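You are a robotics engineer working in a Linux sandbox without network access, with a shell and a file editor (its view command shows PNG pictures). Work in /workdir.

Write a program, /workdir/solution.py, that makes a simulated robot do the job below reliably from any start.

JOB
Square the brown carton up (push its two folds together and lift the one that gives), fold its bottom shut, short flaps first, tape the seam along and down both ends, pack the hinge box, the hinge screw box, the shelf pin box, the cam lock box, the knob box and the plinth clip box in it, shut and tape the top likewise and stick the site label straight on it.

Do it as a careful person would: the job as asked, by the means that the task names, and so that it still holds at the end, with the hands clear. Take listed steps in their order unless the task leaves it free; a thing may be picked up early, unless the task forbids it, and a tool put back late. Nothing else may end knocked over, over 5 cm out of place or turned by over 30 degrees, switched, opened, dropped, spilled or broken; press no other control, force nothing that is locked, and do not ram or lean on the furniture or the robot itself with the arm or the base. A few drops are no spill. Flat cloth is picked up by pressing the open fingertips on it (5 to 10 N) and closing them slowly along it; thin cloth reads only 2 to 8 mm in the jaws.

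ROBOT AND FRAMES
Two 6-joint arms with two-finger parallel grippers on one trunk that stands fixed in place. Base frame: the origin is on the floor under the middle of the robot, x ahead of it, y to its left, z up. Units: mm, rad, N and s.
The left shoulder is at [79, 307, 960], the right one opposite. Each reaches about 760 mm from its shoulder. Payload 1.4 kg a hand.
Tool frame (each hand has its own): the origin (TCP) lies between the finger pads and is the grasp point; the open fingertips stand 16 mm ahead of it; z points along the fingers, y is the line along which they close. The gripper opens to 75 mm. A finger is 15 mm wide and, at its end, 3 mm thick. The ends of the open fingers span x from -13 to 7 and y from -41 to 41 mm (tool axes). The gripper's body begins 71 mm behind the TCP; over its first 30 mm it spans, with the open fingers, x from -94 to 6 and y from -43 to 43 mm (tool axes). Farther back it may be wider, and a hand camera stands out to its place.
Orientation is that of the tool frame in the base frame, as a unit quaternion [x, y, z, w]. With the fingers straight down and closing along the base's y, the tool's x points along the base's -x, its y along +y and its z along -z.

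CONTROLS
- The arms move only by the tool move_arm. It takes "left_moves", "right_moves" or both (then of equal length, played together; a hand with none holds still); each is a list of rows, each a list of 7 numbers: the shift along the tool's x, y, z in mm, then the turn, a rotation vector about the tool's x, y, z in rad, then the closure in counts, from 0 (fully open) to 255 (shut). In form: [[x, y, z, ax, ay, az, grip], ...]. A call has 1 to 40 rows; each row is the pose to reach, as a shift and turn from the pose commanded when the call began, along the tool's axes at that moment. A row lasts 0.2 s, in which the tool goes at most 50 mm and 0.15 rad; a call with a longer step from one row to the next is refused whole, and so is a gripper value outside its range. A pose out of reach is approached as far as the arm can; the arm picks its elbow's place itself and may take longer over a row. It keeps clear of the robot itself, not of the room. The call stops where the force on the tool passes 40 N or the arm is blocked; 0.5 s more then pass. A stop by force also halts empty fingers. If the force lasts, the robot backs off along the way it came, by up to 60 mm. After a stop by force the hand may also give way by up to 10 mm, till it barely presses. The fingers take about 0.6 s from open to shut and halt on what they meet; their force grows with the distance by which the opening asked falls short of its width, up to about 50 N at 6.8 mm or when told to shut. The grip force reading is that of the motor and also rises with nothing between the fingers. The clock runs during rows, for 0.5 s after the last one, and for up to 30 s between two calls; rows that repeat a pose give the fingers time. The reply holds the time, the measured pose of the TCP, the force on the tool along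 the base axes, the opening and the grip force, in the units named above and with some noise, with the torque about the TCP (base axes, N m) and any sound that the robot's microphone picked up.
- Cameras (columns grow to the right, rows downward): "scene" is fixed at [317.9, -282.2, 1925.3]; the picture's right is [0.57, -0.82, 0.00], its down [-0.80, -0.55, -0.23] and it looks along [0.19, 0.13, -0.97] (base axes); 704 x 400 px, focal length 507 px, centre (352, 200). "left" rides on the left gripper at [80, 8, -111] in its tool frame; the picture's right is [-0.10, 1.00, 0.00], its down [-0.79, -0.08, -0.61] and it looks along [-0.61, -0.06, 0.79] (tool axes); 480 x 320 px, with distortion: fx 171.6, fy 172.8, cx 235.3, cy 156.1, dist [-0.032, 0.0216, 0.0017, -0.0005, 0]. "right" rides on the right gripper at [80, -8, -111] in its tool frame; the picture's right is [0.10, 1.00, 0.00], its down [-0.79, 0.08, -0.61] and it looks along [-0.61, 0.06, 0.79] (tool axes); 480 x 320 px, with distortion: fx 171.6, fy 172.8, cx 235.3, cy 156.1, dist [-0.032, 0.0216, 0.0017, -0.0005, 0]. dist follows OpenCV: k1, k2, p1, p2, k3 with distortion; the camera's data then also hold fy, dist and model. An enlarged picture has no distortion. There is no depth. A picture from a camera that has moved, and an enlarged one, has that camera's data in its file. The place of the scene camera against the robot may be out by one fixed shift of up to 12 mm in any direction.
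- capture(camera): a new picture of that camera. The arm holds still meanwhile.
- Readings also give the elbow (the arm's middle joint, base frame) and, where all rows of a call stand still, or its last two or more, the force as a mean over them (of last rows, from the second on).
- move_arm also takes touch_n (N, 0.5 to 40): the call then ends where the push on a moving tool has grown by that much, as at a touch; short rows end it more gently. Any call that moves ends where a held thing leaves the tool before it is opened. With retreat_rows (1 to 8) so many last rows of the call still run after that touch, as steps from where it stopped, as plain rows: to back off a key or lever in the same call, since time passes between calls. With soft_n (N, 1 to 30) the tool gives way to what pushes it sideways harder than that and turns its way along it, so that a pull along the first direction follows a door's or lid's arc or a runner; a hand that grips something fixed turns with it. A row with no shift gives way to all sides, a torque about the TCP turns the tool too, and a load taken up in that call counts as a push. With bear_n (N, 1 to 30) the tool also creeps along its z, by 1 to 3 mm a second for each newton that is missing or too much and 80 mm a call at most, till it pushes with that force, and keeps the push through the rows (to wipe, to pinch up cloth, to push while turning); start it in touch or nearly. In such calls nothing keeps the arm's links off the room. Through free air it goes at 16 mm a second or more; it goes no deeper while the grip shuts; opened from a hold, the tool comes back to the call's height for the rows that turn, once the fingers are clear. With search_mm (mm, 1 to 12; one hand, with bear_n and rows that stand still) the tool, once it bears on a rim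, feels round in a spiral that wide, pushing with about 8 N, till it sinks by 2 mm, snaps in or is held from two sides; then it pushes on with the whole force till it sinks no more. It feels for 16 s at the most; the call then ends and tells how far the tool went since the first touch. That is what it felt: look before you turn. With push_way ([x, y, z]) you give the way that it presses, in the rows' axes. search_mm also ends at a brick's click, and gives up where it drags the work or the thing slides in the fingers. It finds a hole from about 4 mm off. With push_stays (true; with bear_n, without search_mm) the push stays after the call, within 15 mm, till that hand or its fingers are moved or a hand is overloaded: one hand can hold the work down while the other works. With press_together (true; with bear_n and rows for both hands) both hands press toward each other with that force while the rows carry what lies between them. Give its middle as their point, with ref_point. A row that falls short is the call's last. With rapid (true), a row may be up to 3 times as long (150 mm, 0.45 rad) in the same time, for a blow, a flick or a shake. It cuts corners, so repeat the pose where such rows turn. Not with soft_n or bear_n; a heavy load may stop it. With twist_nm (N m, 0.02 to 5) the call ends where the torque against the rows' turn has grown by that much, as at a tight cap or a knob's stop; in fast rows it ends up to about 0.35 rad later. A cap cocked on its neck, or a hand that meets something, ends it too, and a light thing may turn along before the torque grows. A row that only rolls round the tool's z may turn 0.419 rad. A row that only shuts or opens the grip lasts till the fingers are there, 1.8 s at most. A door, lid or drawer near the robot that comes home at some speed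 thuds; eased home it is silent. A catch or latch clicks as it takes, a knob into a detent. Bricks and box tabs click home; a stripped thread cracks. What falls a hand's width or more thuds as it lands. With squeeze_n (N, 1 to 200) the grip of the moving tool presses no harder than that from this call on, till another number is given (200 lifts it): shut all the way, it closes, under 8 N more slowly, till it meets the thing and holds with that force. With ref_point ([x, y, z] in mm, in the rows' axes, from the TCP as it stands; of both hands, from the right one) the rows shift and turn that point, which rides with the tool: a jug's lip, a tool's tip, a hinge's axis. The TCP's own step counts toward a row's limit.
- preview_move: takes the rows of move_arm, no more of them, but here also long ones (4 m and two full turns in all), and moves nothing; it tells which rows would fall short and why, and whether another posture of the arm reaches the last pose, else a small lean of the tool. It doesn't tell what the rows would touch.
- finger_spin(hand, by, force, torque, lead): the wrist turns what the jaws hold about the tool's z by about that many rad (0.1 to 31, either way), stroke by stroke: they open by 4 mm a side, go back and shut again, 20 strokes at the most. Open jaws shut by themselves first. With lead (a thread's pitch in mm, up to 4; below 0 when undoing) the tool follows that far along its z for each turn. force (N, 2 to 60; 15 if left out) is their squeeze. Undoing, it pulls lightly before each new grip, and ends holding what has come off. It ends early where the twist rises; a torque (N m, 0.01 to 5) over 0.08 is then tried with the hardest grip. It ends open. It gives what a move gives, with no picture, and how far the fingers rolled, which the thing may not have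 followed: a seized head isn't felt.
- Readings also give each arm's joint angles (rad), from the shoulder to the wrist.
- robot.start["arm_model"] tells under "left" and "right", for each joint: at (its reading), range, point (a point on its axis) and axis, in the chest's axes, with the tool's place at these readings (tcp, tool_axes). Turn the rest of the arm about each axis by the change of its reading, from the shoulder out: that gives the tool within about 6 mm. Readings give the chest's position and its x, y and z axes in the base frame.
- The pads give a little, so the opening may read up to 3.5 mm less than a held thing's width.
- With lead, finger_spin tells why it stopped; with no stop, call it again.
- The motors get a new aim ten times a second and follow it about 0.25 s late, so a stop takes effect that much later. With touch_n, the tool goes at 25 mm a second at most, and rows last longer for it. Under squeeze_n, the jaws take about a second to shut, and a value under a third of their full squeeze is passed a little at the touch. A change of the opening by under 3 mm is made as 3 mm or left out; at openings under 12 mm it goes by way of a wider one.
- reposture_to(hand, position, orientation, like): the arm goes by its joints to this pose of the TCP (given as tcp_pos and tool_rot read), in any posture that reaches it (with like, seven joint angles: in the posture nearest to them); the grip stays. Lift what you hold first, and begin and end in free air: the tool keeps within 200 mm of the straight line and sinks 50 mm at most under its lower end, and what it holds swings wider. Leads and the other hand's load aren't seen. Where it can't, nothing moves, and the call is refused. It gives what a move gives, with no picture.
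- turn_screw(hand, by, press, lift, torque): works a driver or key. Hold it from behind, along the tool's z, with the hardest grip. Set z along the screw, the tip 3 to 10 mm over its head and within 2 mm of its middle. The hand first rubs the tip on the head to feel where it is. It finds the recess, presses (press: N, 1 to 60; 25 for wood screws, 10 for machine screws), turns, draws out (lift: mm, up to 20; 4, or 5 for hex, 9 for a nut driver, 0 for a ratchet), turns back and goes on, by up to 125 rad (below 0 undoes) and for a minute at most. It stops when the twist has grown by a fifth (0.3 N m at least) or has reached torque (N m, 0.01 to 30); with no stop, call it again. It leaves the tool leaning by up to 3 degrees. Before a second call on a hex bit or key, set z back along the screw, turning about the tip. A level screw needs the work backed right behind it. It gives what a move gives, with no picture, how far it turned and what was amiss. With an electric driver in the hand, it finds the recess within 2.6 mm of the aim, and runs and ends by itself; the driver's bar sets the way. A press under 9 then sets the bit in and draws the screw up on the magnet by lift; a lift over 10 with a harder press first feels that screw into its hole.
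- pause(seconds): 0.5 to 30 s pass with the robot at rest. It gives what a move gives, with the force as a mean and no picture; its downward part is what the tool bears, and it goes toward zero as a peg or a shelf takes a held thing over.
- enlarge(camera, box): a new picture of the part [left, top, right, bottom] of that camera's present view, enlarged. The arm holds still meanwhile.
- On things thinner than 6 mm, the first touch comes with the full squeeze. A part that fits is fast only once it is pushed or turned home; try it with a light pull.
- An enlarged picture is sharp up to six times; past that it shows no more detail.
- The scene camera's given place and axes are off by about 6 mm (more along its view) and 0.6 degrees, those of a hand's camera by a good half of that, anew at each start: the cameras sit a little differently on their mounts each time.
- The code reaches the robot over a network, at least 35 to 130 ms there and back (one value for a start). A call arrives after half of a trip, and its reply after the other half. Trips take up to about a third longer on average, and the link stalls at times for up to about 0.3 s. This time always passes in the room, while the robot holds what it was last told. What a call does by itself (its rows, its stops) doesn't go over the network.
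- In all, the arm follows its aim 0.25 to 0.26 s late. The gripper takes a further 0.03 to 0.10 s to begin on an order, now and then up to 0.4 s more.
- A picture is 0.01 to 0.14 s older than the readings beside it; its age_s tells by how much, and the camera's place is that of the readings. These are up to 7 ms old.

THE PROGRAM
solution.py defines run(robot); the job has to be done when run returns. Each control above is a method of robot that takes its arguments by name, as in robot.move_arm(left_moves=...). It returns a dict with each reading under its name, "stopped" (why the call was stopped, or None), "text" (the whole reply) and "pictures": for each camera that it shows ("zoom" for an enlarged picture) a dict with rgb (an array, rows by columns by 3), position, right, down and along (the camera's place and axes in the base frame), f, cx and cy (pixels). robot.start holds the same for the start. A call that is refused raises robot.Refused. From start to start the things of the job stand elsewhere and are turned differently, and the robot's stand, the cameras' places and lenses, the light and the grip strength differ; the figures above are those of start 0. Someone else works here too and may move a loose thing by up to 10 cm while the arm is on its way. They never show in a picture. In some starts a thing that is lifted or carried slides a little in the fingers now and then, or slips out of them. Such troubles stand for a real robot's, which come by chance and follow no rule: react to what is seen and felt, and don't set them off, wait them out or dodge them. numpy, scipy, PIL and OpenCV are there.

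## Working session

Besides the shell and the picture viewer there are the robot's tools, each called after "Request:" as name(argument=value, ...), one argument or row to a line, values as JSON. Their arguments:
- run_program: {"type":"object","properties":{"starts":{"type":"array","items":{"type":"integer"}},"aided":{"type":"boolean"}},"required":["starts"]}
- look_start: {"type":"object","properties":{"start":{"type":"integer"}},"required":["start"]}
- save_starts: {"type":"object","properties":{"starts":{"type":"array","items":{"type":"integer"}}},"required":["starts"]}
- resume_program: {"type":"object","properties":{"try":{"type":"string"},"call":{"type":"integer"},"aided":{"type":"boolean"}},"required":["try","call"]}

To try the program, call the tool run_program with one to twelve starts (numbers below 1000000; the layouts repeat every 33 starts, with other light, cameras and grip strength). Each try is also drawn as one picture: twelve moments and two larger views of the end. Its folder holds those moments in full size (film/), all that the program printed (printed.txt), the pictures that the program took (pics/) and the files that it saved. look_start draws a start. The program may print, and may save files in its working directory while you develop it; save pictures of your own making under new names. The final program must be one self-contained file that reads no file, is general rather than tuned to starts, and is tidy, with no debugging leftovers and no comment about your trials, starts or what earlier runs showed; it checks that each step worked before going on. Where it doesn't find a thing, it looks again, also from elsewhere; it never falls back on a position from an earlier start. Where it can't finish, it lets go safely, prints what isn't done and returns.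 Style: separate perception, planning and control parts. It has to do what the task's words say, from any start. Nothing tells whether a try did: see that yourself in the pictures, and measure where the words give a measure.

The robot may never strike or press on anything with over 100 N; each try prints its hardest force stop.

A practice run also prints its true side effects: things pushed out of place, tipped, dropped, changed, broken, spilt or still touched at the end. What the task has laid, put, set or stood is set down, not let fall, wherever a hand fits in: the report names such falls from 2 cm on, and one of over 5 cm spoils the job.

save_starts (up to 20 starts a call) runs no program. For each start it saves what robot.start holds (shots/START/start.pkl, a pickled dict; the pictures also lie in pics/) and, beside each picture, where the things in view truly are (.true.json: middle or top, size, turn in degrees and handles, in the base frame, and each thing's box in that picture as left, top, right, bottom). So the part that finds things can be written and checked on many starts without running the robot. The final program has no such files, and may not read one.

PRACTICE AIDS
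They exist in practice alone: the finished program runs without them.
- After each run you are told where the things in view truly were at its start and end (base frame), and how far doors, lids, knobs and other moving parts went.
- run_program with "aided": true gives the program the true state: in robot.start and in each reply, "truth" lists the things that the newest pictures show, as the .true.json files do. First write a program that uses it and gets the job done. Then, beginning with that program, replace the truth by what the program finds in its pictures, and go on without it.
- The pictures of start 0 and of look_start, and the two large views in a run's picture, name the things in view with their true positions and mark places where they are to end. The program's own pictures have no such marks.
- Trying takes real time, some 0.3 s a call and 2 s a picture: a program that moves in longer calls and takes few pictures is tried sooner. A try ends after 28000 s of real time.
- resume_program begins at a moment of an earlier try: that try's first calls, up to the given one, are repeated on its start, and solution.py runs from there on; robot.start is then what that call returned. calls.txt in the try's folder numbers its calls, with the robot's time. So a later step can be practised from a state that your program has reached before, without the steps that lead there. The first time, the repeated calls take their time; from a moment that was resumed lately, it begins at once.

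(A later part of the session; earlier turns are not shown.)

```bash
cd /workdir/dev; cat e_things.py f_calibration.py
```

```text
# ======================================================================================
# Perception: the things of the job
# ======================================================================================

TABLE_HEIGHT = 740.0


class Thing:
    """Something on the table. Its place is a level frame on the table, or None while unknown."""

    colours = ()
    spacing, grid, enough = 4.0, 3.0, 0.45
    turns = np.arange(-48, 49, 8) * DEG

    def __init__(self, name, solids=()):
        self.name, self.shape, self.place = name, list(solids), None

    def solids(self):
        """Convex solids, as corners in the frame of its place, that make up what is seen of it."""
        return self.shape

    def corners(self):
        return self.place @ np.vstack(self.solids())

    def blocks(self):
        corners = np.vstack(self.solids())
        return [Block(self.place, corners.min(0), corners.max(0))]

    def supposed(self, **changes):
        """A copy of it as it would be after these changes."""
        twin = copy.copy(self)
        vars(twin).update(changes)
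        return twin

    def evidence(self, view):
        return view.likeness(*self.colours)

    def fit(self, sights, frame):
        def solids_of(values):
            return [Pose.flat(*values[:2], frame.p[2], values[2]) @ solid for solid in self.solids()]
        return fit_shape(sights, solids_of, (*frame.p[:2], frame.yaw), (30, 30, 0.5), spacing=self.spacing)

    def adopt(self, values, height):
        self.place = Pose.flat(*values[:2], height, values[2])

    def sights(self, views):
        return [(view, self.evidence(view)) for view in views]

    def spot(self, views, centre, half, yaws):
        """Search a wide part of the table and take the best match as its rough place; False if there is none."""
        score, place = search_shape(self.sights(views), self.solids(), centre, half, yaws, 1.5 * self.grid)[0]
        self.place = place if score > 0.0 else None
        self.last = round(score, 2)  # dev
        return self.place is not None

    def locate(self, views, centre, half, yaws):
        """Search the views round a point of the table; True if it was clearly made out there."""
        sights = self.sights(views)
        found = search_shape(sights, self.solids(), centre, half, yaws, self.grid)
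        fits = [self.fit(sights, frame) for score, frame in found[:3] if score > 0.05]
        last = [round(float(x), 2) for x in (found[0][0], *[fit.agreement for fit in fits])]; was = self.place  # dev
        fits = [fit for fit in fits if fit.agreement > self.enough and fit.spread[:2].max() < 2.0]
        if fits:
            self.adopt(max(fits, key=lambda fit: fit.agreement).values, centre[2])
        seen(self, was, views, last, fits)  # dev
        return bool(fits)


class Box(Thing):
    """A small printed box with rounded edges; x lies along its length."""

    KINDS = (("knob box", "black", (76, 46, 38)), ("hinge box", "blue", (78, 52, 36)),
             ("cam lock box", "green", (74, 50, 34)), ("plinth clip box", "orange", (68, 44, 34)),
             ("hinge screw box", "red", (70, 46, 32)), ("shelf pin box", "yellow", (62, 42, 28)))
    turns = np.arange(-90, 90, 15) * DEG

    def __init__(self, name, colour, size):
        super().__init__(name, [cuboid((-0.5,) * 3, (0.5,) * 3) * np.subtract(size, 1.5) + EZ * size[2] / 2])
        self.lookalikes = []
        self.colours, (self.length, self.width, self.height) = (colour,), size

    def evidence(self, view):
        """Its colour, with the gaps that its print leaves filled."""
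        colour = super().evidence(view)
        for corners in self.lookalikes:
            fill_hull(colour, view.project(corners), 0.0)
        filled = np.zeros_like(colour)
        for outline in cv2.findContours((colour > 0.6).astype(np.uint8), cv2.RETR_EXTERNAL, cv2.CHAIN_APPROX_SIMPLE)[0]:
            middle, radius = cv2.minEnclosingCircle(outline)
            if radius * view.mm_per_pixel(view.at_height(middle, TABLE_HEIGHT + 30)) < 70:
                fill_hull(filled, outline[:, 0], 0.8)
        return np.maximum(colour, filled)


class Carton(Thing):
    """The carton. In its own frame y runs along the seam and z toward the end being worked on.

    While it lies, that end faces the robot. Its spread is the angle between its walls, and its
    flaps are the angles of the left, right, near and far flap of that end.
    """

    HALF_LENGTH, HALF_WIDTH, HALF_HEIGHT, FLAP = 122.0, 87.0, 51.0, 85.0
    LEFT, RIGHT, NEAR, FAR = range(4)
    STILL_FLAT = 10 * DEG
    colours = ("brown",)
    spacing, grid = 8.0, 5.0

    def __init__(self):
        super().__init__("carton")
        self.lying, self.other_end_shut = True, False
        self.spread, self.flaps = 2 * DEG, np.zeros(4)
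        self.doubt = np.full(5, 0.01)

    def depth(self):
        """From the middle of its walls to its other end."""
        return self.HALF_HEIGHT + (2 if self.other_end_shut else self.FLAP)

    def middle(self):
        """Its own frame, in that of its place."""
        if self.lying:
            return Pose((0, 0, 4 + 85 * math.sin(self.spread)), turn(EY, -math.pi / 2))
        return Pose((0, 0, self.depth()))

    def base(self):
        """While it lies: the frame under the middle of the wall that rests on the table."""
        return self.place.stepped((0, 85 * math.cos(self.spread), 0))

    def opened(self, spread, shift):
        """While it lies: how it would be with another spread, and shifted to the right."""
        return self.supposed(spread=spread, place=self.base().stepped((0, -shift - 85 * math.cos(spread), 0)))

    def top(self):
        """While it stands: the frame at the middle of the long flaps' creases."""
        return self.place.stepped((0, 0, self.depth() + self.HALF_HEIGHT))

    def crease(self, flap):
        """While it stands: the frame at the middle of a flap's crease, turned like its wall."""
        across, along = self.spans()
        x, y, _ = (along, -along, -across, across)[flap]
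        short = flap in (self.LEFT, self.RIGHT)
        return self.top() @ Pose.flat(x, y, -4 * short, (self.spread - math.pi / 2) * short)

    def spans(self):
        """From its middle to the far wall and to the left wall."""
        sine = math.sin(self.spread)
        return vec(2 + 84 * sine, -85 * math.cos(self.spread), 0), EY * (120 + sine)

    def panels(self):
        """Each wall with its two flaps: their frames in that of its place, and two corners of each."""
        across, along = self.spans()
        for centre, half, height, flap in zip((along, -along, -across, across), (across, -across, along, -along),
                                              (47, 47, 51, 51), self.flaps):
            wall, width = self.middle() @ Pose.aimed(centre, EZ, half), np.linalg.norm(half)
            leaf = (3 - width, -2, 0), (width - 3, 2, self.FLAP)
            yield wall, (-width, -2, -height), (width, 2, height)
            yield wall @ Pose((0, 0, height), turn(EX, flap)), *leaf
            yield wall @ Pose((0, 0, -height), turn(EX, math.pi / (1 + self.other_end_shut))), *leaf

    def solids(self):
        return [frame @ cuboid(low, high) for frame, low, high in self.panels()]

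    def blocks(self):
        return [Block(self.place @ frame, low, high) for frame, low, high in self.panels()]

    def balls(self):
        """Small balls all over its board, in the base frame."""
        grids = [self.place @ frame @ list(itertools.product(np.linspace(low[0], high[0], 7), [0], np.linspace(low[2], high[2], 3)))
                 for frame, low, high in self.panels()]
        return balls_at(np.vstack(grids), 3.0)

    def fit(self, sights, frame):
        def solids_of(values):
            place = Pose.flat(*values[:2], frame.p[2], values[2])
            return [place @ solid for solid in self.supposed(spread=values[3], flaps=values[4:]).solids()]
        return fit_shape(sights, solids_of, (*frame.p[:2], frame.yaw, self.spread, *self.flaps),
                         (30, 30, 0.3, *self.doubt), (20, 12, 6, 3), self.spacing)

    def adopt(self, values, height):
        super().adopt(values, height)
        self.spread, self.flaps = values[3], values[4:]


class Gun(Thing):
    """The tape gun, lying on its side; x runs from its handle to its head."""

    MIDDLE_HEIGHT, HANDLE_Y = 30.0, -20.0
    ROLL, ROLL_RADIUS, ROLLER, ROLLER_RADIUS = vec(31.5, 5, 0), 53.0, vec(136, -55.5, 0), 12.0
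    WEIGHT, BALANCE = 4.6, vec(10, 0, 0)
    colours = ("scarlet", "amber")
    spacing, grid = 6.0, 4.0

    def __init__(self):
        roll = np.vstack([ring(self.ROLL_RADIUS, 24) + self.ROLL + EZ * z for z in (6, 54.5)])
        super().__init__("tape gun", [roll, cuboid((-156, -31, 18), (-31, -9, 45))])
        self.taken_from = None

    @property
    def home(self):
        return self.taken_from or self.place

    def frame(self):
        return self.place.stepped((0, 0, self.MIDDLE_HEIGHT))

    @classmethod
    def load(cls, frame):
        """The gun as the load of a hand in whose tool frame it has this frame."""
        balls = [balls_at(ring(26, 6) + cls.ROLL, 33), balls_at([cls.ROLLER + EZ * z for z in (-16, 0, 16)], 14),
                 [(100, -35, -8, 20)], balls_at([(x, cls.HANDLE_Y, 0) for x in range(-50, -150, -30)], 18)]
        return Load(placed(frame, np.vstack(balls)), cls.WEIGHT, frame @ cls.BALANCE)

    def blocks(self):
        return [Block(self.place, (-158, -32, 0), (-20, 0, 46)), Block(self.place, (-20, -45, 0), (82, 57, 58)),
                Block(self.place, (80, -70, 0), (150, -20, 58))]


class Label(Thing):
    """The site label on its feeder; x runs along it, away from its free end."""

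    LENGTH, WIDTH, HEIGHT = 114.0, 76.0, 75.0
    FEEDER = (-34, -61, 0), (86, 61, 75)
    enough = 0.5

    def __init__(self):
        super().__init__("site label", [cuboid((-57, -38, self.HEIGHT), (57, 38, self.HEIGHT + 0.3))])

    def evidence(self, view):
        """White paper, with its print filled in."""
        red, blue, light = view.tone
        paper = ramp(light, -0.45, 0.15) * ramp(np.hypot(red, blue), 0.25, 0.15)
        size = 2 * round(3.0 / view.mm_per_pixel(view.at_height(view.size / 2, 800))) + 1
        return cv2.morphologyEx(paper.astype(np.float32), cv2.MORPH_CLOSE, np.ones((min(size, 21),) * 2, np.uint8))

    def blocks(self):
        return [Block(self.place, *self.FEEDER), Block(self.place, (-57, -38, 70), (0, 38, 76))]


class Card(Thing):
    """The leaning instruction card, known by its brown drawings; x points to its back."""

    LEAN = Pose((0, 0, 0), turn(EY, 27 * DEG))
    DRAWINGS = ((148, 226), (49, 234), (-52, 237), (-151, 239), (148, 142), (49, 145), (-52, 135), (100, 53), (-102, 49))
    grid = 4.0

    def __init__(self):
        disc = Pose.aimed((0, 0, 0), EX, EY) @ ring(28)
        super().__init__("instruction card", [self.LEAN @ (disc + (0, y, z)) for y, z in self.DRAWINGS])

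    def evidence(self, view):
        red, blue, _ = view.tone
        return (ramp(red, 0.02, 0.06) * ramp(blue, -0.03, -0.09)).astype(np.float32)

    def blocks(self):
        return [Block(self.place @ self.LEAN, (-5, -215, 0), (60, 215, 302))]


def table_colour(views, height):
    """The colour of the table: the commonest light grey where the work lies."""
    colours = []
    for view in views:
        pixels = view.project(plane_grid(Pose((500, -170, height)), (130, 420), 6))
        colours.append(sample(view.rgb, pixels)[sample(view.hidden, pixels, 1.0) < 0.1].astype(float))
    colours = np.vstack(colours)
    return np.median(colours[(np.ptp(colours, axis=1) < 0.27 * colours.max(1)) & (colours.max(1) > 60)], 0)


def table_edge(views, height, things):
    """The x of the table's near edge: the line, near the nearest thing, at which plain table ends in most views."""
    nearest = min(thing.corners()[:, 0].min() + 35 * isinstance(thing, Carton) for thing in things)
    points = plane_grid(Pose((nearest - 45, -150, height)), (55, 450), 2)
    steps = np.zeros(points.shape[1])
    for view in views:
        pixels, hidden = view.project(points), view.hidden.copy()
        for thing in things:
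            fill_hull(hidden, view.project(thing.corners()))
        red, blue, light = tone = np.array([sample(part.astype(np.float32), pixels) for part in view.tone])
        plain = ndimage.minimum_filter1d(sample(hidden, pixels, 1.0) < 0.1, 9, axis=1)
        plain &= np.roll((np.hypot(red, blue) < 0.08) & (np.abs(light) < 0.4), -5, axis=1)
        change = np.sum(np.clip(ndimage.gaussian_filter1d(tone, 1.0, axis=2, order=1), -0.03, 0.03) * plain, 1)
        steps += np.sqrt(np.linalg.norm(change, axis=0))
    return points[0, np.argmax(steps), 0]


class World:
    """What is known of the table and the things on it."""

    STAND = (Block(Pose(), (-70, -410, 800), (170, 410, 892)), Block(Pose(), (-70, -35, 800), (0, 35, 1800)),
             Block(Pose(), (5, 245, 870), (115, 355, 990)), Block(Pose(), (5, -355, 870), (115, -245, 990)))

    def __init__(self):
        self.height, self.edge = TABLE_HEIGHT, 170.0
        self.carton, self.gun, self.label, self.card = Carton(), Gun(), Label(), Card()
        self.boxes = [Box(*kind) for kind in Box.KINDS]
        self.surveyed = False

    def things(self):
        return [thing for thing in (self.carton, self.gun, self.label, self.card, *self.boxes) if thing.place]

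    def blocks(self, *without):
        """Everything that the arms have to keep clear of; before the survey, all that might be there."""
        table, names = Pose((0, 0, self.height)), [thing.name for thing in without]
        blocks = [Block(table, (170, -1100, -60), (1100, 700, 0 if self.surveyed else 95)), *self.STAND]
        if not self.card.place:
            blocks += [Block(table, (580, -600, 0), (1000, 150, 280))]
        return blocks + [block for thing in self.things() if thing.name not in names for block in thing.blocks()]


# ======================================================================================
# Perception: bringing the cameras and the arms into agreement
# ======================================================================================

class Calibration:
    """Finds the errors of both arms and the scene camera that make all views show the things alike.

    The unknowns, each in units of its expected spread, are the arms' errors, the scene camera's
    drift, the table's height, the things' places, and a little play of its own for every view.
    """

    def __init__(self, arms, views, things, earlier=None):
        self.arms, self.views, self.things = arms, views, things
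        self.first_places = [thing.place for thing in things]
        spreads = {side: Arm.ERROR_SPREAD for side in SIDES}
        spreads.update(scene=np.repeat((0.7 * DEG, 9.0), 3), height=vec(8.0))
        spreads.update({thing: vec(40, 40, 0.1) for thing in things})
        spreads.update({view: np.repeat((0.1 * DEG, 0.8), 3) / (1 if view.camera in SIDES else 30) for view in views})
        ends = np.cumsum([len(spread) for spread in spreads.values()])
        self.slots = {key: slice(end - len(spread), end) for (key, spread), end in zip(spreads.items(), ends)}
        self.spread = np.concatenate(list(spreads.values()))
        self.values = np.zeros(len(self.spread))
        for key in (*SIDES, "scene", "height") if earlier else ():
            self.values[self.slots[key]] = earlier.values[earlier.slots[key]]
        self.evidence = {(view, thing): thing.evidence(view) for view in views for thing in things}
        self.twists, self.drift, self.height = {}, Pose(), TABLE_HEIGHT

    def solve(self, rough_reaches):
        """Returns, for each hand, the number of its views that agree well with the result."""
        self.apply()
        for half in rough_reaches:
            self.improve([self.rough_marks(view, thing, half) for view, thing in self.evidence], 6.0)
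        for reach in (12, 7, 4, 3):
            pairs = [self.fine_marks(view, thing, reach) for view, thing in self.evidence]
            self.improve(pairs, max(1.0, reach / 4))
        close = collections.Counter()
        for pair in pairs:
            close[pair[0]] += np.sum(np.abs(self.equations(*pair)[1]) < 1.5)
        return {side: sum(view.camera == side and count > 60 for view, count in close.items()) for side in SIDES}

    def apply(self):
        self.height = TABLE_HEIGHT + self.values[self.slots["height"]][0]
        for side in SIDES:
            self.arms[side].set_errors(self.values[self.slots[side]])
        for thing, place in zip(self.things, self.first_places):
            x, y, yaw = self.values[self.slots[thing]]
            thing.place = Pose.flat(place.p[0] + x, place.p[1] + y, self.height, place.yaw + yaw)
        for view in self.views:
            if view.camera in SIDES:
                pose, self.twists[view] = self.arms[view.camera].camera(view.read, view.told)
            else:
                pose = displaced(view.told, self.values[self.slots["scene"]])
                self.drift = pose @ view.told.inv()
                self.twists[view] = frame_twists(Pose(pose.p))
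            view.pose = pose @ displaced(Pose(), self.values[self.slots[view]])

    def rough_marks(self, view, thing, half):
        """Where a search finds the middle of a thing, as two marks; none if it isn't plain to see."""
        middle, count = np.vstack(thing.solids()).mean(0), 0
        found = thing.place
        if sample(view.hidden, view.project(thing.place @ middle)[None, None], 1.0)[0, 0] < 0.5:
            score, found = search_shape([(view, self.evidence[view, thing])], thing.solids(), thing.place.p,
                                        (half, half), [thing.place.yaw], thing.grid)[0]
            count = 2 * (score > 0.4)
        normals = np.eye(2)[:count] * view.mm_per_pixel(thing.place @ middle)
        return view, thing, np.tile(middle, (count, 1)), normals, np.tile(view.project(found @ middle), (count, 1))

    def fine_marks(self, view, thing, reach):
        solids = thing.solids()
        marks = Marks(view, self.evidence[view, thing], [thing.place @ solid for solid in solids], reach, thing.spacing)
        strong = marks.strong
        return view, thing, marks.points(np.vstack(solids))[strong], marks.normals[strong], marks.found[strong]

    def equations(self, view, thing, own_points, normals, found):
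        """How the marks' misses change with each unknown, and the misses."""
        points = thing.place @ own_points
        local = view.pose.inv() @ points
        flat = normals * view.f / local[:, 2:]
        ways = np.column_stack([flat, -np.sum(flat * local[:, :2], 1) / local[:, 2]]) @ view.pose.R.T
        wrenches = np.hstack([np.cross(points, ways), ways])
        slopes = np.zeros((len(points), len(self.values)))
        slopes[:, self.slots[view.camera]] = -wrenches @ self.twists[view].T
        slopes[:, self.slots[view]] = -wrenches @ frame_twists(view.pose).T
        slopes[:, self.slots[thing]] = wrenches @ frame_twists(Pose(thing.place.p))[[3, 4, 2]].T
        slopes[:, self.slots["height"]] = ways[:, 2:]
        return slopes * self.spread, np.sum((view.project(points) - found) * normals, 1)

    def improve(self, pairs, tolerance):
        slopes, misses = zip(*(self.equations(*pair) for pair in pairs))
        step, _ = robust_step(np.vstack(slopes), np.concatenate(misses), self.values / self.spread, tolerance)
        self.values = self.values + step * self.spread
        self.apply()
```

```bash
cd /workdir/dev; cat g_moves.py h_planner.py
```

```text
# ======================================================================================
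# Planning: the manoeuvres (their angles are in degrees)
# ======================================================================================

def sin(degrees):
    return math.sin(degrees * DEG)


def cos(degrees):
    return math.cos(degrees * DEG)


def tilted(point, axis, degrees):
    return Pose(point, turn(axis, degrees * DEG))


class Manoeuvre:
    """The steps of one hand in a frame. Its choices, each listed best first, are made to suit the room."""

    side, choices = "right", {}

    def __init__(self, frame, **given):
        self.frame, self.ease = frame, 0.0
        vars(self).update(given)

    def varied(self, **changes):
        return type(self)(**{**vars(self), **changes})

    def step(self, pose, opening, force=NO_FORCE, part=TIP):
        return Step(self.frame @ pose, opening, self.frame.R @ force, part)

    def load(self):
        return Load()

    def outline(self):
        """Enough of its steps to judge the room that it needs; the first is where it begins."""
        raise NotImplementedError

    def suited(self, arms, obstacles):
        """The same manoeuvre with its open choices made and its ease rated."""
        free = {name: values for name, values in self.choices.items() if name not in vars(self)}

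        def variant(ranks):
            return self.varied(**{name: free[name][rank] for name, rank in zip(free, ranks)})

        def ease_of(ranks):
            trial = variant(ranks)
            return ease(arms[trial.side], trial.outline(), obstacles, trial.load())

        options = itertools.product(*(range(len(values)) for values in free.values()))
        best, found = choose(options, ease_of, lambda ranks: 0.06 * sum(ranks))
        return variant(best).varied(ease=found)


class Glance(Manoeuvre):
    """A hand's camera looks at the origin of the frame from that hand's side of the table."""

    choices = dict(slope=(50, 35, 65), bearing=(55, 35, 75, 15, 95, -5))

    def outline(self):
        bearing = -self.bearing if self.side == "left" else self.bearing
        camera = facing((0, 0, 0), bearing, self.slope, 90).stepped((0, 0, -self.distance))
        return [self.step(camera @ self.camera.inv(), OPEN)]


class Slide(Manoeuvre):
    """A fingertip on the flat carton that takes it to a goal, together with one of the other hand."""

    choices = dict(pitch=(80, 70, 60), lean=(10, 20), along=(0, -40))

    def at(self, share, up, down=0.0, drag=0.0):
        sign = 1 if self.side == "left" else -1
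        frame = self.frame.toward(self.goal, share)
        pose = facing((self.along, 160 * sign, 10 + up), 0, self.pitch, 0, -self.lean * sign, TIP_CORNER)
        return Step(frame @ pose, SHUT, unit(self.goal @ pose.p - self.frame @ pose.p) * drag - EZ * down, TIP_CORNER)

    def outline(self):
        return [self.at(0, 50), self.at(0, 0), self.at(0.5, 0), self.at(1, 0), self.at(1, 50)]


class Anchor(Manoeuvre):
    """The shut left hand on the table beside the left fold; later it shifts the carton and leans clear of it."""

    side, choices = "left", dict(pitch=(85, 75, 65, 55), lean=(22, 32, 42))

    def at(self, out, up, push=0.0, down=0.0, shifted=0.0, clear=0.0):
        clear = max(clear, np.interp(self.spread, (70, 100), (0, 1)))
        point = (self.along, 125 + out - self.shift * shifted, up)
        pose = facing(point, 0, self.pitch, 0, -self.lean - (45 - self.lean) * clear, TIP_CORNER)
        return self.step(pose, SHUT, vec(0, -push, -down), TIP_CORNER)

    def landing(self):
        return [self.at(5, 10), self.at(4, 4), self.at(0, 3), self.at(0, 0, down=8)]

    def shifting(self):
        return [self.at(0, 0, 2, 2), self.at(0, 5, 3), self.at(0, 5, 3, 0, 0.8, 0.3), self.at(0, 5, 3, 0, 1, 1),
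                self.at(0, 0, 2, 5, 1, 1)]

    def leaving(self):
        return [self.at(out, up, shifted=1, clear=1) for out, up in ((0, 0), (8, 20), (60, 75), (150, 130))]

    def outline(self):
        return [self.at(10, 50), self.at(5, 8), self.at(0, 8, shifted=1, clear=1), *self.leaving()[1:]]


class Fork(Manoeuvre):
    """The open right hand on the right fold: one pad pushes it, and the other finger keeps the top wall down."""

    choices = dict(pitch=(88, 80, 72, 64, 56))
    LEAN = 14.0
    PAD_END = vec(7, -OPEN / 2, 16)

    @staticmethod
    def force(spread):
        """Sideways and upward: the push toward the other fold that bends the walls at this angle."""
        torque = min(450.0, 120 + 7 * spread)
        return vec(240 + 170 * cos(spread), -170 * sin(spread)) * torque / (170 * 240 * sin(spread))

    def at(self, y, z, push=0.0, lift=0.0):
        pose = facing((self.along - 7, y, z), 0, self.pitch, 0, self.LEAN, self.PAD_END)
        return self.step(pose, OPEN, vec(0, push, lift), self.PAD_END)

    def on(self, spread, effort=1.0, shifted=0.0, off=0.0, down=0.0):
        drop, (push, lift) = OPEN * sin(self.LEAN), self.force(spread) * effort
        y = -123 - 170 * cos(spread) + drop * min(sin(self.LEAN), cos(spread) / sin(spread)) - self.shift * shifted
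        return self.at(y - min(off, 15), 6 + 170 * sin(spread) - drop + off, push, lift - down)

    def entry(self):
        if self.spread < Carton.STILL_FLAT / DEG:
            return [self.at(-306, 60), self.at(-306, 8)]
        return [self.on(self.spread, 0, off=off) for off in (50, 8)]

    def outline(self):
        return [*self.entry(), self.on(max(self.spread, 45)), self.on(75), self.on(75, shifted=1),
                self.on(145, shifted=1), self.on(85, 0, 1, 50)]


class StandUp(Manoeuvre):
    """Hooks the lying carton's upper flap, pinches it, carries the carton to a goal and tips it onto its far end.

    The frame and the goal lie on the edge that it tips over.
    """

    choices = dict(hook=(30, 35, 40, 45), hang=(80, 75, 70, 65), roll=(90, -90))

    def at(self, share, tilt, pitch, opening, slack=0.0, up=0.0, back=0.0):
        edge = self.frame.toward(self.goal, share).moved(EZ * up)
        flap_end = edge @ tilted((0, 0, 0), EY, tilt) @ tilted((-self.length, 0, 174), EY, pitch - tilt)
        return Step(flap_end @ facing((22 - back, 0, slack), 0, 0, self.roll), opening)

    def entry(self):
        return [self.at(0, 0, self.hook, 70, slack, back=back) for slack, back in ((-8, 28), (22, 0))]

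    def hooking(self):
        return [self.at(0, self.hook * share, self.hook, opening, slack)
                for share, opening, slack in ((0.33, 56, 24), (0.66, 42, 18), (1, 26, 10))]

    def pinch(self):
        return self.at(0, self.hook, self.hook, SHUT)

    def carrying(self):
        tilts = {share: self.hook + (self.hang - self.hook) * share for share in (0.1, 0.25, 0.5, 0.75, 1)}
        return [self.at(share, tilt, tilt, SHUT, up=16) for share, tilt in tilts.items()]

    def tipping(self):
        return [self.at(1, tilt, self.hang, opening) for tilt, opening in ((self.hang, SHUT), (self.hang, 24), (87, 24))]

    def leaving(self):
        return self.at(1, 87, self.hang, 40, back=60)

    def outline(self):
        return [*self.entry(), self.pinch(), *self.carrying()[2::2], self.tipping()[-1], self.leaving()]


class RightFlap(Manoeuvre):
    """The right hand steadies the carton by its right flap, then folds it; the frame lies on its crease."""

    choices = dict(pitch=(75, 68, 61))
    REACH = 54.0

    def on(self, angle, lean, opening, reach=REACH, off=2.0, sink=0.0, force=NO_FORCE):
        point = (-5, reach * sin(angle) - off * cos(angle), reach * cos(angle) + off * sin(angle) - sink)
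        pose = facing(point, 0, self.pitch, 0, -lean, (0, -max(opening, 4) / 2, 16))
        return self.step(pose, opening, force, pose.inv() @ (-5, 0, 0))

    def entry(self):
        return [self.on(0, 0, 50, reach, 25) for reach in (108, self.REACH)]

    def steadying(self, push=0.0, down=10.0):
        return self.on(0, 0, SHUT, force=vec(0, push, -down))

    def bending(self):
        return [self.on(angle, angle, SHUT, force=-EZ * down) for angle, down in ((10, 8), (25, 8), (40, 6), (52, 3))]

    def pushing(self):
        return ([self.on(54, 52, opening, sink=6) for opening in (12, 25, 40, 50)]
                + [self.on(angle, lean, 50, sink=8) for angle, lean in ((65, 30), (80, 10), (100, 0))])

    def leaving(self):
        return [self.on(75, 0, 50), self.on(35, 0, 50, 75)]

    def outline(self):
        return [*self.entry(), self.bending()[-1], self.pushing()[-1], *self.leaving()]


class LeftFlap(Manoeuvre):
    """The left fingertips fold the left flap, then back its wall; the frame lies on its crease."""

    side, choices = "left", dict(pitch=(42, 35, 28, 21), heading=(-85, -75))
    FOLDING = ((-4, 65, 0, 0), (12, 63, 3.5, 1), (35, 57, 4, 2), (55, 42, 3, 3), (64, 20, 1.5, 4), (62, 0, 0, 4))

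    def at(self, inward, up, push=0.0, down=0.0):
        pitch = np.interp(inward, (35, 60), (min(25, self.pitch), self.pitch))
        return self.step(facing((0, -inward, up), self.heading, pitch), SHUT, vec(0, -push, -down))

    def folding(self):
        """Rows of how far inward and up the fingertips are, and how hard they push inward and down."""
        return [*self.FOLDING, (60, 6 - 60 * sin(self.pitch - 6), -1, 4)]

    def leaving(self):
        return [self.at(60, 20), self.at(40, 50), self.at(-25, 40)]

    def backing(self):
        return [self.at(-25, -15), self.at(-5, -15)]

    def outline(self):
        return [self.at(-30, 65), *(self.at(*row) for row in self.folding()[2:]), *self.backing()]


class Straddle(Manoeuvre):
    """Astride a short wall, the right hand squeezes its flap so far in that it stays down.

    The frame lies on the crease, and inward is the sign of the way along y into the carton.
    """

    choices = dict(pitch=(80, 73, 66, 59))
    # inward, up, opening, downward force
    SQUEEZING = ((40, 24, 70, 1), (44, 0, 70, 5), (38, -24, 66, 7), (36, -26, 42, 7), (24, -28, 28, 6), (14, -28, 17, 4))
    LEAVING = ((25, -26, 40, 0), (38, -20, 70, 0), (40, 10, 70, 0), (36, 60, 70, 0))

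    def at(self, inward, up, opening, down=0.0):
        tip = vec(0, self.inward * opening / 2, 16)
        pose = facing((-8, self.inward * inward, up), 0, self.pitch, 0, 18 * self.inward, tip)
        return self.step(pose, opening, -EZ * down, tip)

    def outline(self):
        return [self.at(*row) for row in (self.LEAVING[-1], self.SQUEEZING[2], self.SQUEEZING[-1])]


class HoldDown(Manoeuvre):
    """The shut right hand, turned along the seam, keeps the right flap down; the frame lies on its crease."""

    choices = dict(slant=(0, 8), pitch=(100, 92, 84))

    def at(self, up, down=0.0):
        pose = tilted((self.slant - 22, 52 - up / 3, up), EY, -self.slant) @ facing((0, 0, 0), -90, self.pitch)
        return self.step(pose, SHUT, -EZ * down)

    def outline(self):
        return [self.at(60), self.at(0, 4), self.at(100)]


class LongFlap(Manoeuvre):
    """The left hand pinches the end of a long flap and creases it; the frame lies on the crease."""

    side, choices = "left", dict(pitch=(12, 20, 4, 28))

    def at(self, angle, opening=SHUT, down=0.0, out=0.0):
        pose = tilted((0, 0, 0), EY, angle * self.inward) @ facing((0, 97 + out, 68), -90, self.pitch)
        return self.step(pose, opening, -EZ * down, NO_FORCE)

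    def outline(self):
        return [self.at(0, 40, out=60), self.at(0, down=10), self.at(80, down=10), self.at(38, 30, out=60)]


class Press(Manoeuvre):
    """The open left hand presses both long flaps shut, and later holds the carton by its far edge."""

    side, choices = "left", dict(heading=(-105, -95, -115), pitch=(15, 25))
    # across, along, up, heading, pitch, opening, force
    SHUTTING = ((12, 55, 95, -65, 3, 75, 0), (12, 55, 70, -65, 3, 75, 0), (12, 55, 55, -65, 3, 75, 6),
                (12, 55, 35, -65, 3, 75, 10), (5, 60, 20, -72, 6, 60, 11), (0, 70, 0, -75, 15, 45, 13),
                (0, 70, 0, -75, 15, 45, 19))
    LIFTING = ((0, 70, 0, -75, 15, 45, 5), (0, 70, 25, -75, 15, 45, 0), (60, 90, 50, -85, 15, 75, 0))

    def flat(self, across, along, up, heading, pitch, opening, force):
        pose = facing((across, along, up + 2), heading, pitch, part=TIP_CORNER)
        return self.step(pose, opening, -EZ * force, vec(7, 0, -10) if pitch < 8 else TIP_CORNER)

    def astride(self, up, force=0.0):
        corner = vec(7, -OPEN / 2, 16)
        pose = facing((64 + min(up, 11), 75, up + 2), self.heading, self.pitch, -60, part=corner)
        return self.step(pose, OPEN, -EZ * force, corner)

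    def outline(self):
        return [self.flat(*row) for row in self.SHUTTING[::3]] + [self.astride(60), self.astride(0, 18)]


class Stroke(Manoeuvre):
    """The gun's roller goes up the right wall, along the seam and down the left wall."""

    WALL, TOP, DOWN = 132.0, 12.0, 55.0

    def load(self):
        return Gun.load(self.held)

    def at(self, y, z, slope, along=0.0, up=0.0):
        """The roller at a point with a force; the handle rises at this slope ahead of it."""
        gun = Pose.aimed((0, y, z), -EX, (0, -cos(slope), -sin(slope))).stepped(-Gun.ROLLER)
        return self.step(gun @ self.held.inv(), SHUT, vec(0, along, up), self.held @ Gun.ROLLER)

    def outline(self):
        return [self.at(*row) for row in ((-170, -self.DOWN, 82), (-self.WALL, -self.DOWN, 82, 5), (-self.WALL, 22, 80),
                                          (0, self.TOP, 70), (60, self.TOP, 55), (145, 22, 42),
                                          (self.WALL, -self.DOWN, 40, -5), (self.WALL, -self.DOWN, 58, -5))]


class LayDown(Manoeuvre):
    """A fingertip on an end wall: with one of the other hand it lifts the carton, lets it swing and lays it down.

    The frame and the goal lie on the far edge of the carton's foot.
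    """

    choices = dict(pitch=(80, 70, 60, 50, 40), last_pitch=(80, 70, 60, 50), lean=(48, 58, 68))
    PIVOT = vec(-152, 0, 157)

    def at(self, share, tilt, height=None, off=0.0, push=0.0, lift=0.0):
        sign, frame = 1 if self.side == "left" else -1, self.frame.toward(self.goal, share)
        x, _, z = turn(EY, tilt * DEG) @ self.PIVOT
        pitch, corner = self.pitch + (self.last_pitch - self.pitch) * share, vec(7, sign * OPEN / 2, 16)
        pose = facing((x, (124 + off) * sign, height or z), 0, pitch, 0, -sign * self.lean, corner)
        return Step(frame @ pose, OPEN, frame.R @ (0, -sign * push, lift), corner)

    def lifting(self, push):
        return [self.at(*row, push=push, lift=0.6) for row in ((0.1, 15), (0.4, 25, 222), (0.7, 38, 230), (1, 52, 232))]

    def lowering(self, push):
        return [self.at(1, tilt, push=push) for tilt in (56, 70, 80, 90)] + [self.at(1, 90, push=push, lift=-1)]

    def outline(self):
        return [self.at(0, 0, off=35), self.at(0, 0, push=6), *self.lifting(6)[1::2], self.at(1, 90, push=6),
                self.at(1, 90, off=40)]


class Carry(Manoeuvre):
    """Takes a thing from its place, which is the frame, and sets it down at a goal."""

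    rise = 70.0

    def grasp(self):
        """The tool's pose in the frame of the thing's place."""
        raise NotImplementedError

    def at(self, place, up, opening):
        return Step((place @ self.grasp()).moved(EZ * up), opening)

    def outline(self):
        return [self.at(place, up, self.opening) for place in (self.frame, self.goal) for up in (self.rise, 0)]


class GunCarry(Carry):
    """By the handle from behind, to lay the gun down elsewhere."""

    choices, opening = dict(pitch=(75, 65, 55)), 55.0

    def grasp(self):
        return facing((-62 + 0.4 * (75 - self.pitch), Gun.HANDLE_Y, Gun.MIDDLE_HEIGHT), 0, self.pitch)

    def held(self):
        return self.grasp().inv() @ Pose((0, 0, Gun.MIDDLE_HEIGHT))


class GunHold(GunCarry):
    """By the handle with the hand turned round, as taping needs it."""

    choices, opening = dict(pitch=(105, 112)), 55.0

    def grasp(self):
        return facing((-45, Gun.HANDLE_Y, Gun.MIDDLE_HEIGHT), 180, self.pitch)


# ======================================================================================
# Planning: where to do what
# ======================================================================================

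class Planner:
    """Suits the manoeuvres to the world and picks the places for them."""

    GOOD = 0.45
    WORK_X, WORK_Y, WORK_YAW = 460.0, -255.0, 22 * DEG

    def __init__(self, arms, world):
        self.arms, self.world = arms, world

    def suit(self, manoeuvre, *touched, balls=None):
        return manoeuvre.suited(self.arms, Obstacles(self.world.blocks(*touched), balls))

    def supposing(self, **things):
        """A planner for the world as it would be with these things changed."""
        world = copy.copy(self.world)
        vars(world).update(things)
        return Planner(self.arms, world)

    def room_round(self, balls, *touched):
        """The least distance of some balls from what stands on the table."""
        return Obstacles(self.world.blocks(*touched)[1:]).gaps(balls).min()

    def places(self, xs, ys, yaws):
        return [Pose.flat(x, y, self.world.height, yaw) for x, y, yaw in itertools.product(xs, ys, yaws)]

    def squaring(self, *gone):
        """The anchor and the fork that open the carton where it lies, and the ease of it all."""
        carton = self.world.carton
        base = carton.base()

        @functools.cache
        def after_shift(shift):
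            swept = np.vstack([carton.opened(spread * DEG, shift).balls() for spread in (75, 145)])
            room = self.room_round(swept, carton, *gone) / 12
            return room if room < 0 else min(room, self.standing_up(carton.opened(88 * DEG, shift)).ease)

        @functools.cache
        def suited(kind, shift, along):
            return self.suit(kind(base, shift=shift, along=along, spread=carton.spread / DEG), carton, *gone)

        def ease_of(option):
            found = min(after_shift(option[0]), ((base @ (option[1], 125, 0))[0] - self.world.edge - 15) / 10)
            for kind in (Anchor, Fork):
                found = found - 1 if found < 0 else min(found, suited(kind, *option).ease)
            return found

        options = itertools.product((0, 25, 50, 75, 100), (0, -18, 18, -32, 32))
        best, found = choose(options, ease_of, lambda option: option[0] / 500 + abs(option[1]) / 300)
        return suited(Anchor, *best), suited(Fork, *best), found

    def making_room(self):
        """Where the gun and then the flat carton have to go for the squaring; None for each that may stay."""
        carton, gun = self.world.carton, self.world.gun
        if self.squaring()[2] > self.GOOD:
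            return None, None

        def ease_of(place):
            moved = carton.supposed(place=place)
            if place is carton.place:
                return min(self.GOOD, self.squaring(gun)[2]) / self.GOOD
            found = min(self.room_round(moved.balls(), carton, gun) / 10, (place.p[0] - self.world.edge - 95) / 10)
            found = found if found < 0 else min(found, *(slide.ease for slide in self.sliding(place, gun)))
            found = found if found < 0 else min(found, self.supposing(carton=moved).squaring(gun)[2])
            return min(self.GOOD, found) / self.GOOD

        x, y, _ = carton.place.p
        places = self.places(x + vec(0, -35, 35, -70, 70, 100), y + vec(0, -25, -50, 25, 50),
                             {carton.place.yaw, np.clip(carton.place.yaw, -3 * DEG, 8 * DEG)})
        place, _ = choose([carton.place, *places], ease_of,
                          lambda place: 0.1 * (place is not carton.place) + carton.place.gap(place)[0] / 500)
        later = self.supposing(carton=carton.supposed(place=place))
        blocked = later.squaring()[2] < 0.8 * min(self.GOOD, later.squaring(gun)[2])
        blocked |= place is not carton.place and Obstacles(gun.blocks()).gaps(later.world.carton.balls()).min() < 8
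        return self.gun_aside(later) if blocked else None, None if place is carton.place else place

    def sliding(self, goal, *gone):
        carton = self.world.carton
        return [self.suit(Slide(carton.place, goal=goal, side=side), carton, *gone) for side in SIDES]

    def carrying_gun(self, goal):
        """The manoeuvre that lays the gun down at a goal; its ease takes in the room that the gun has there."""
        gun = self.world.gun
        balls = Gun.load(gun.supposed(place=goal).frame()).balls
        room = min(self.room_round(balls, gun) / 15, (balls[:, 0].min() - self.world.edge + 25) / 20)
        if room < 0:
            return GunCarry(gun.place, ease=room - 1)
        carry = self.suit(GunCarry(gun.place, goal=goal), gun)
        return carry.varied(ease=min(room, carry.ease))

    def gun_aside(self, later):
        gun = self.world.gun

        def ease_of(place):
            moved = gun.supposed(place=place)
            found = min(self.carrying_gun(place).ease, later.room_round(Gun.load(moved.frame()).balls, gun) / 15)
            found = found if found < 0 else min(found, later.supposing(gun=moved).squaring()[2])
            return min(self.GOOD, found) / self.GOOD

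        x, y, _ = gun.place.p
        places = self.places(x + vec(0, -50, 40, -100), y - vec(30, 60, 90, 120), vec(15, 0, -15) * DEG)
        return choose(places, ease_of, lambda place: np.dot(gun.place.gap(place), (1 / 500, 0.2)))[0]

    def work_place(self):
        """Where to stand the carton: near the place that suits both arms best, and clear of everything."""
        world = self.world
        standing = world.carton.supposed(lying=False, spread=math.pi / 2, place=Pose()).balls()
        obstacles = Obstacles(world.blocks(world.carton)[1:] + world.gun.supposed(place=world.gun.home).blocks())

        def ease_of(place):
            return min(1, obstacles.gaps(placed(place, standing)).min() / 30, (place.p[0] - world.edge - 100) / 20)

        places = self.places(self.WORK_X + np.arange(-45, 31, 15), self.WORK_Y + np.arange(-45, 46, 15), [self.WORK_YAW])
        return choose(places, ease_of, lambda place: math.dist(place.p[:2], (self.WORK_X, self.WORK_Y)) / 100)[0]

    def standing_up(self, carton):
        edge = carton.place.stepped((carton.depth(), -85 * math.cos(carton.spread), 0))
        length = carton.depth() + Carton.HALF_HEIGHT + Carton.FLAP
        goal = self.work_place().stepped((-Carton.HALF_WIDTH, 0, 0))
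        return self.suit(StandUp(edge, goal=goal, length=length), carton)
```

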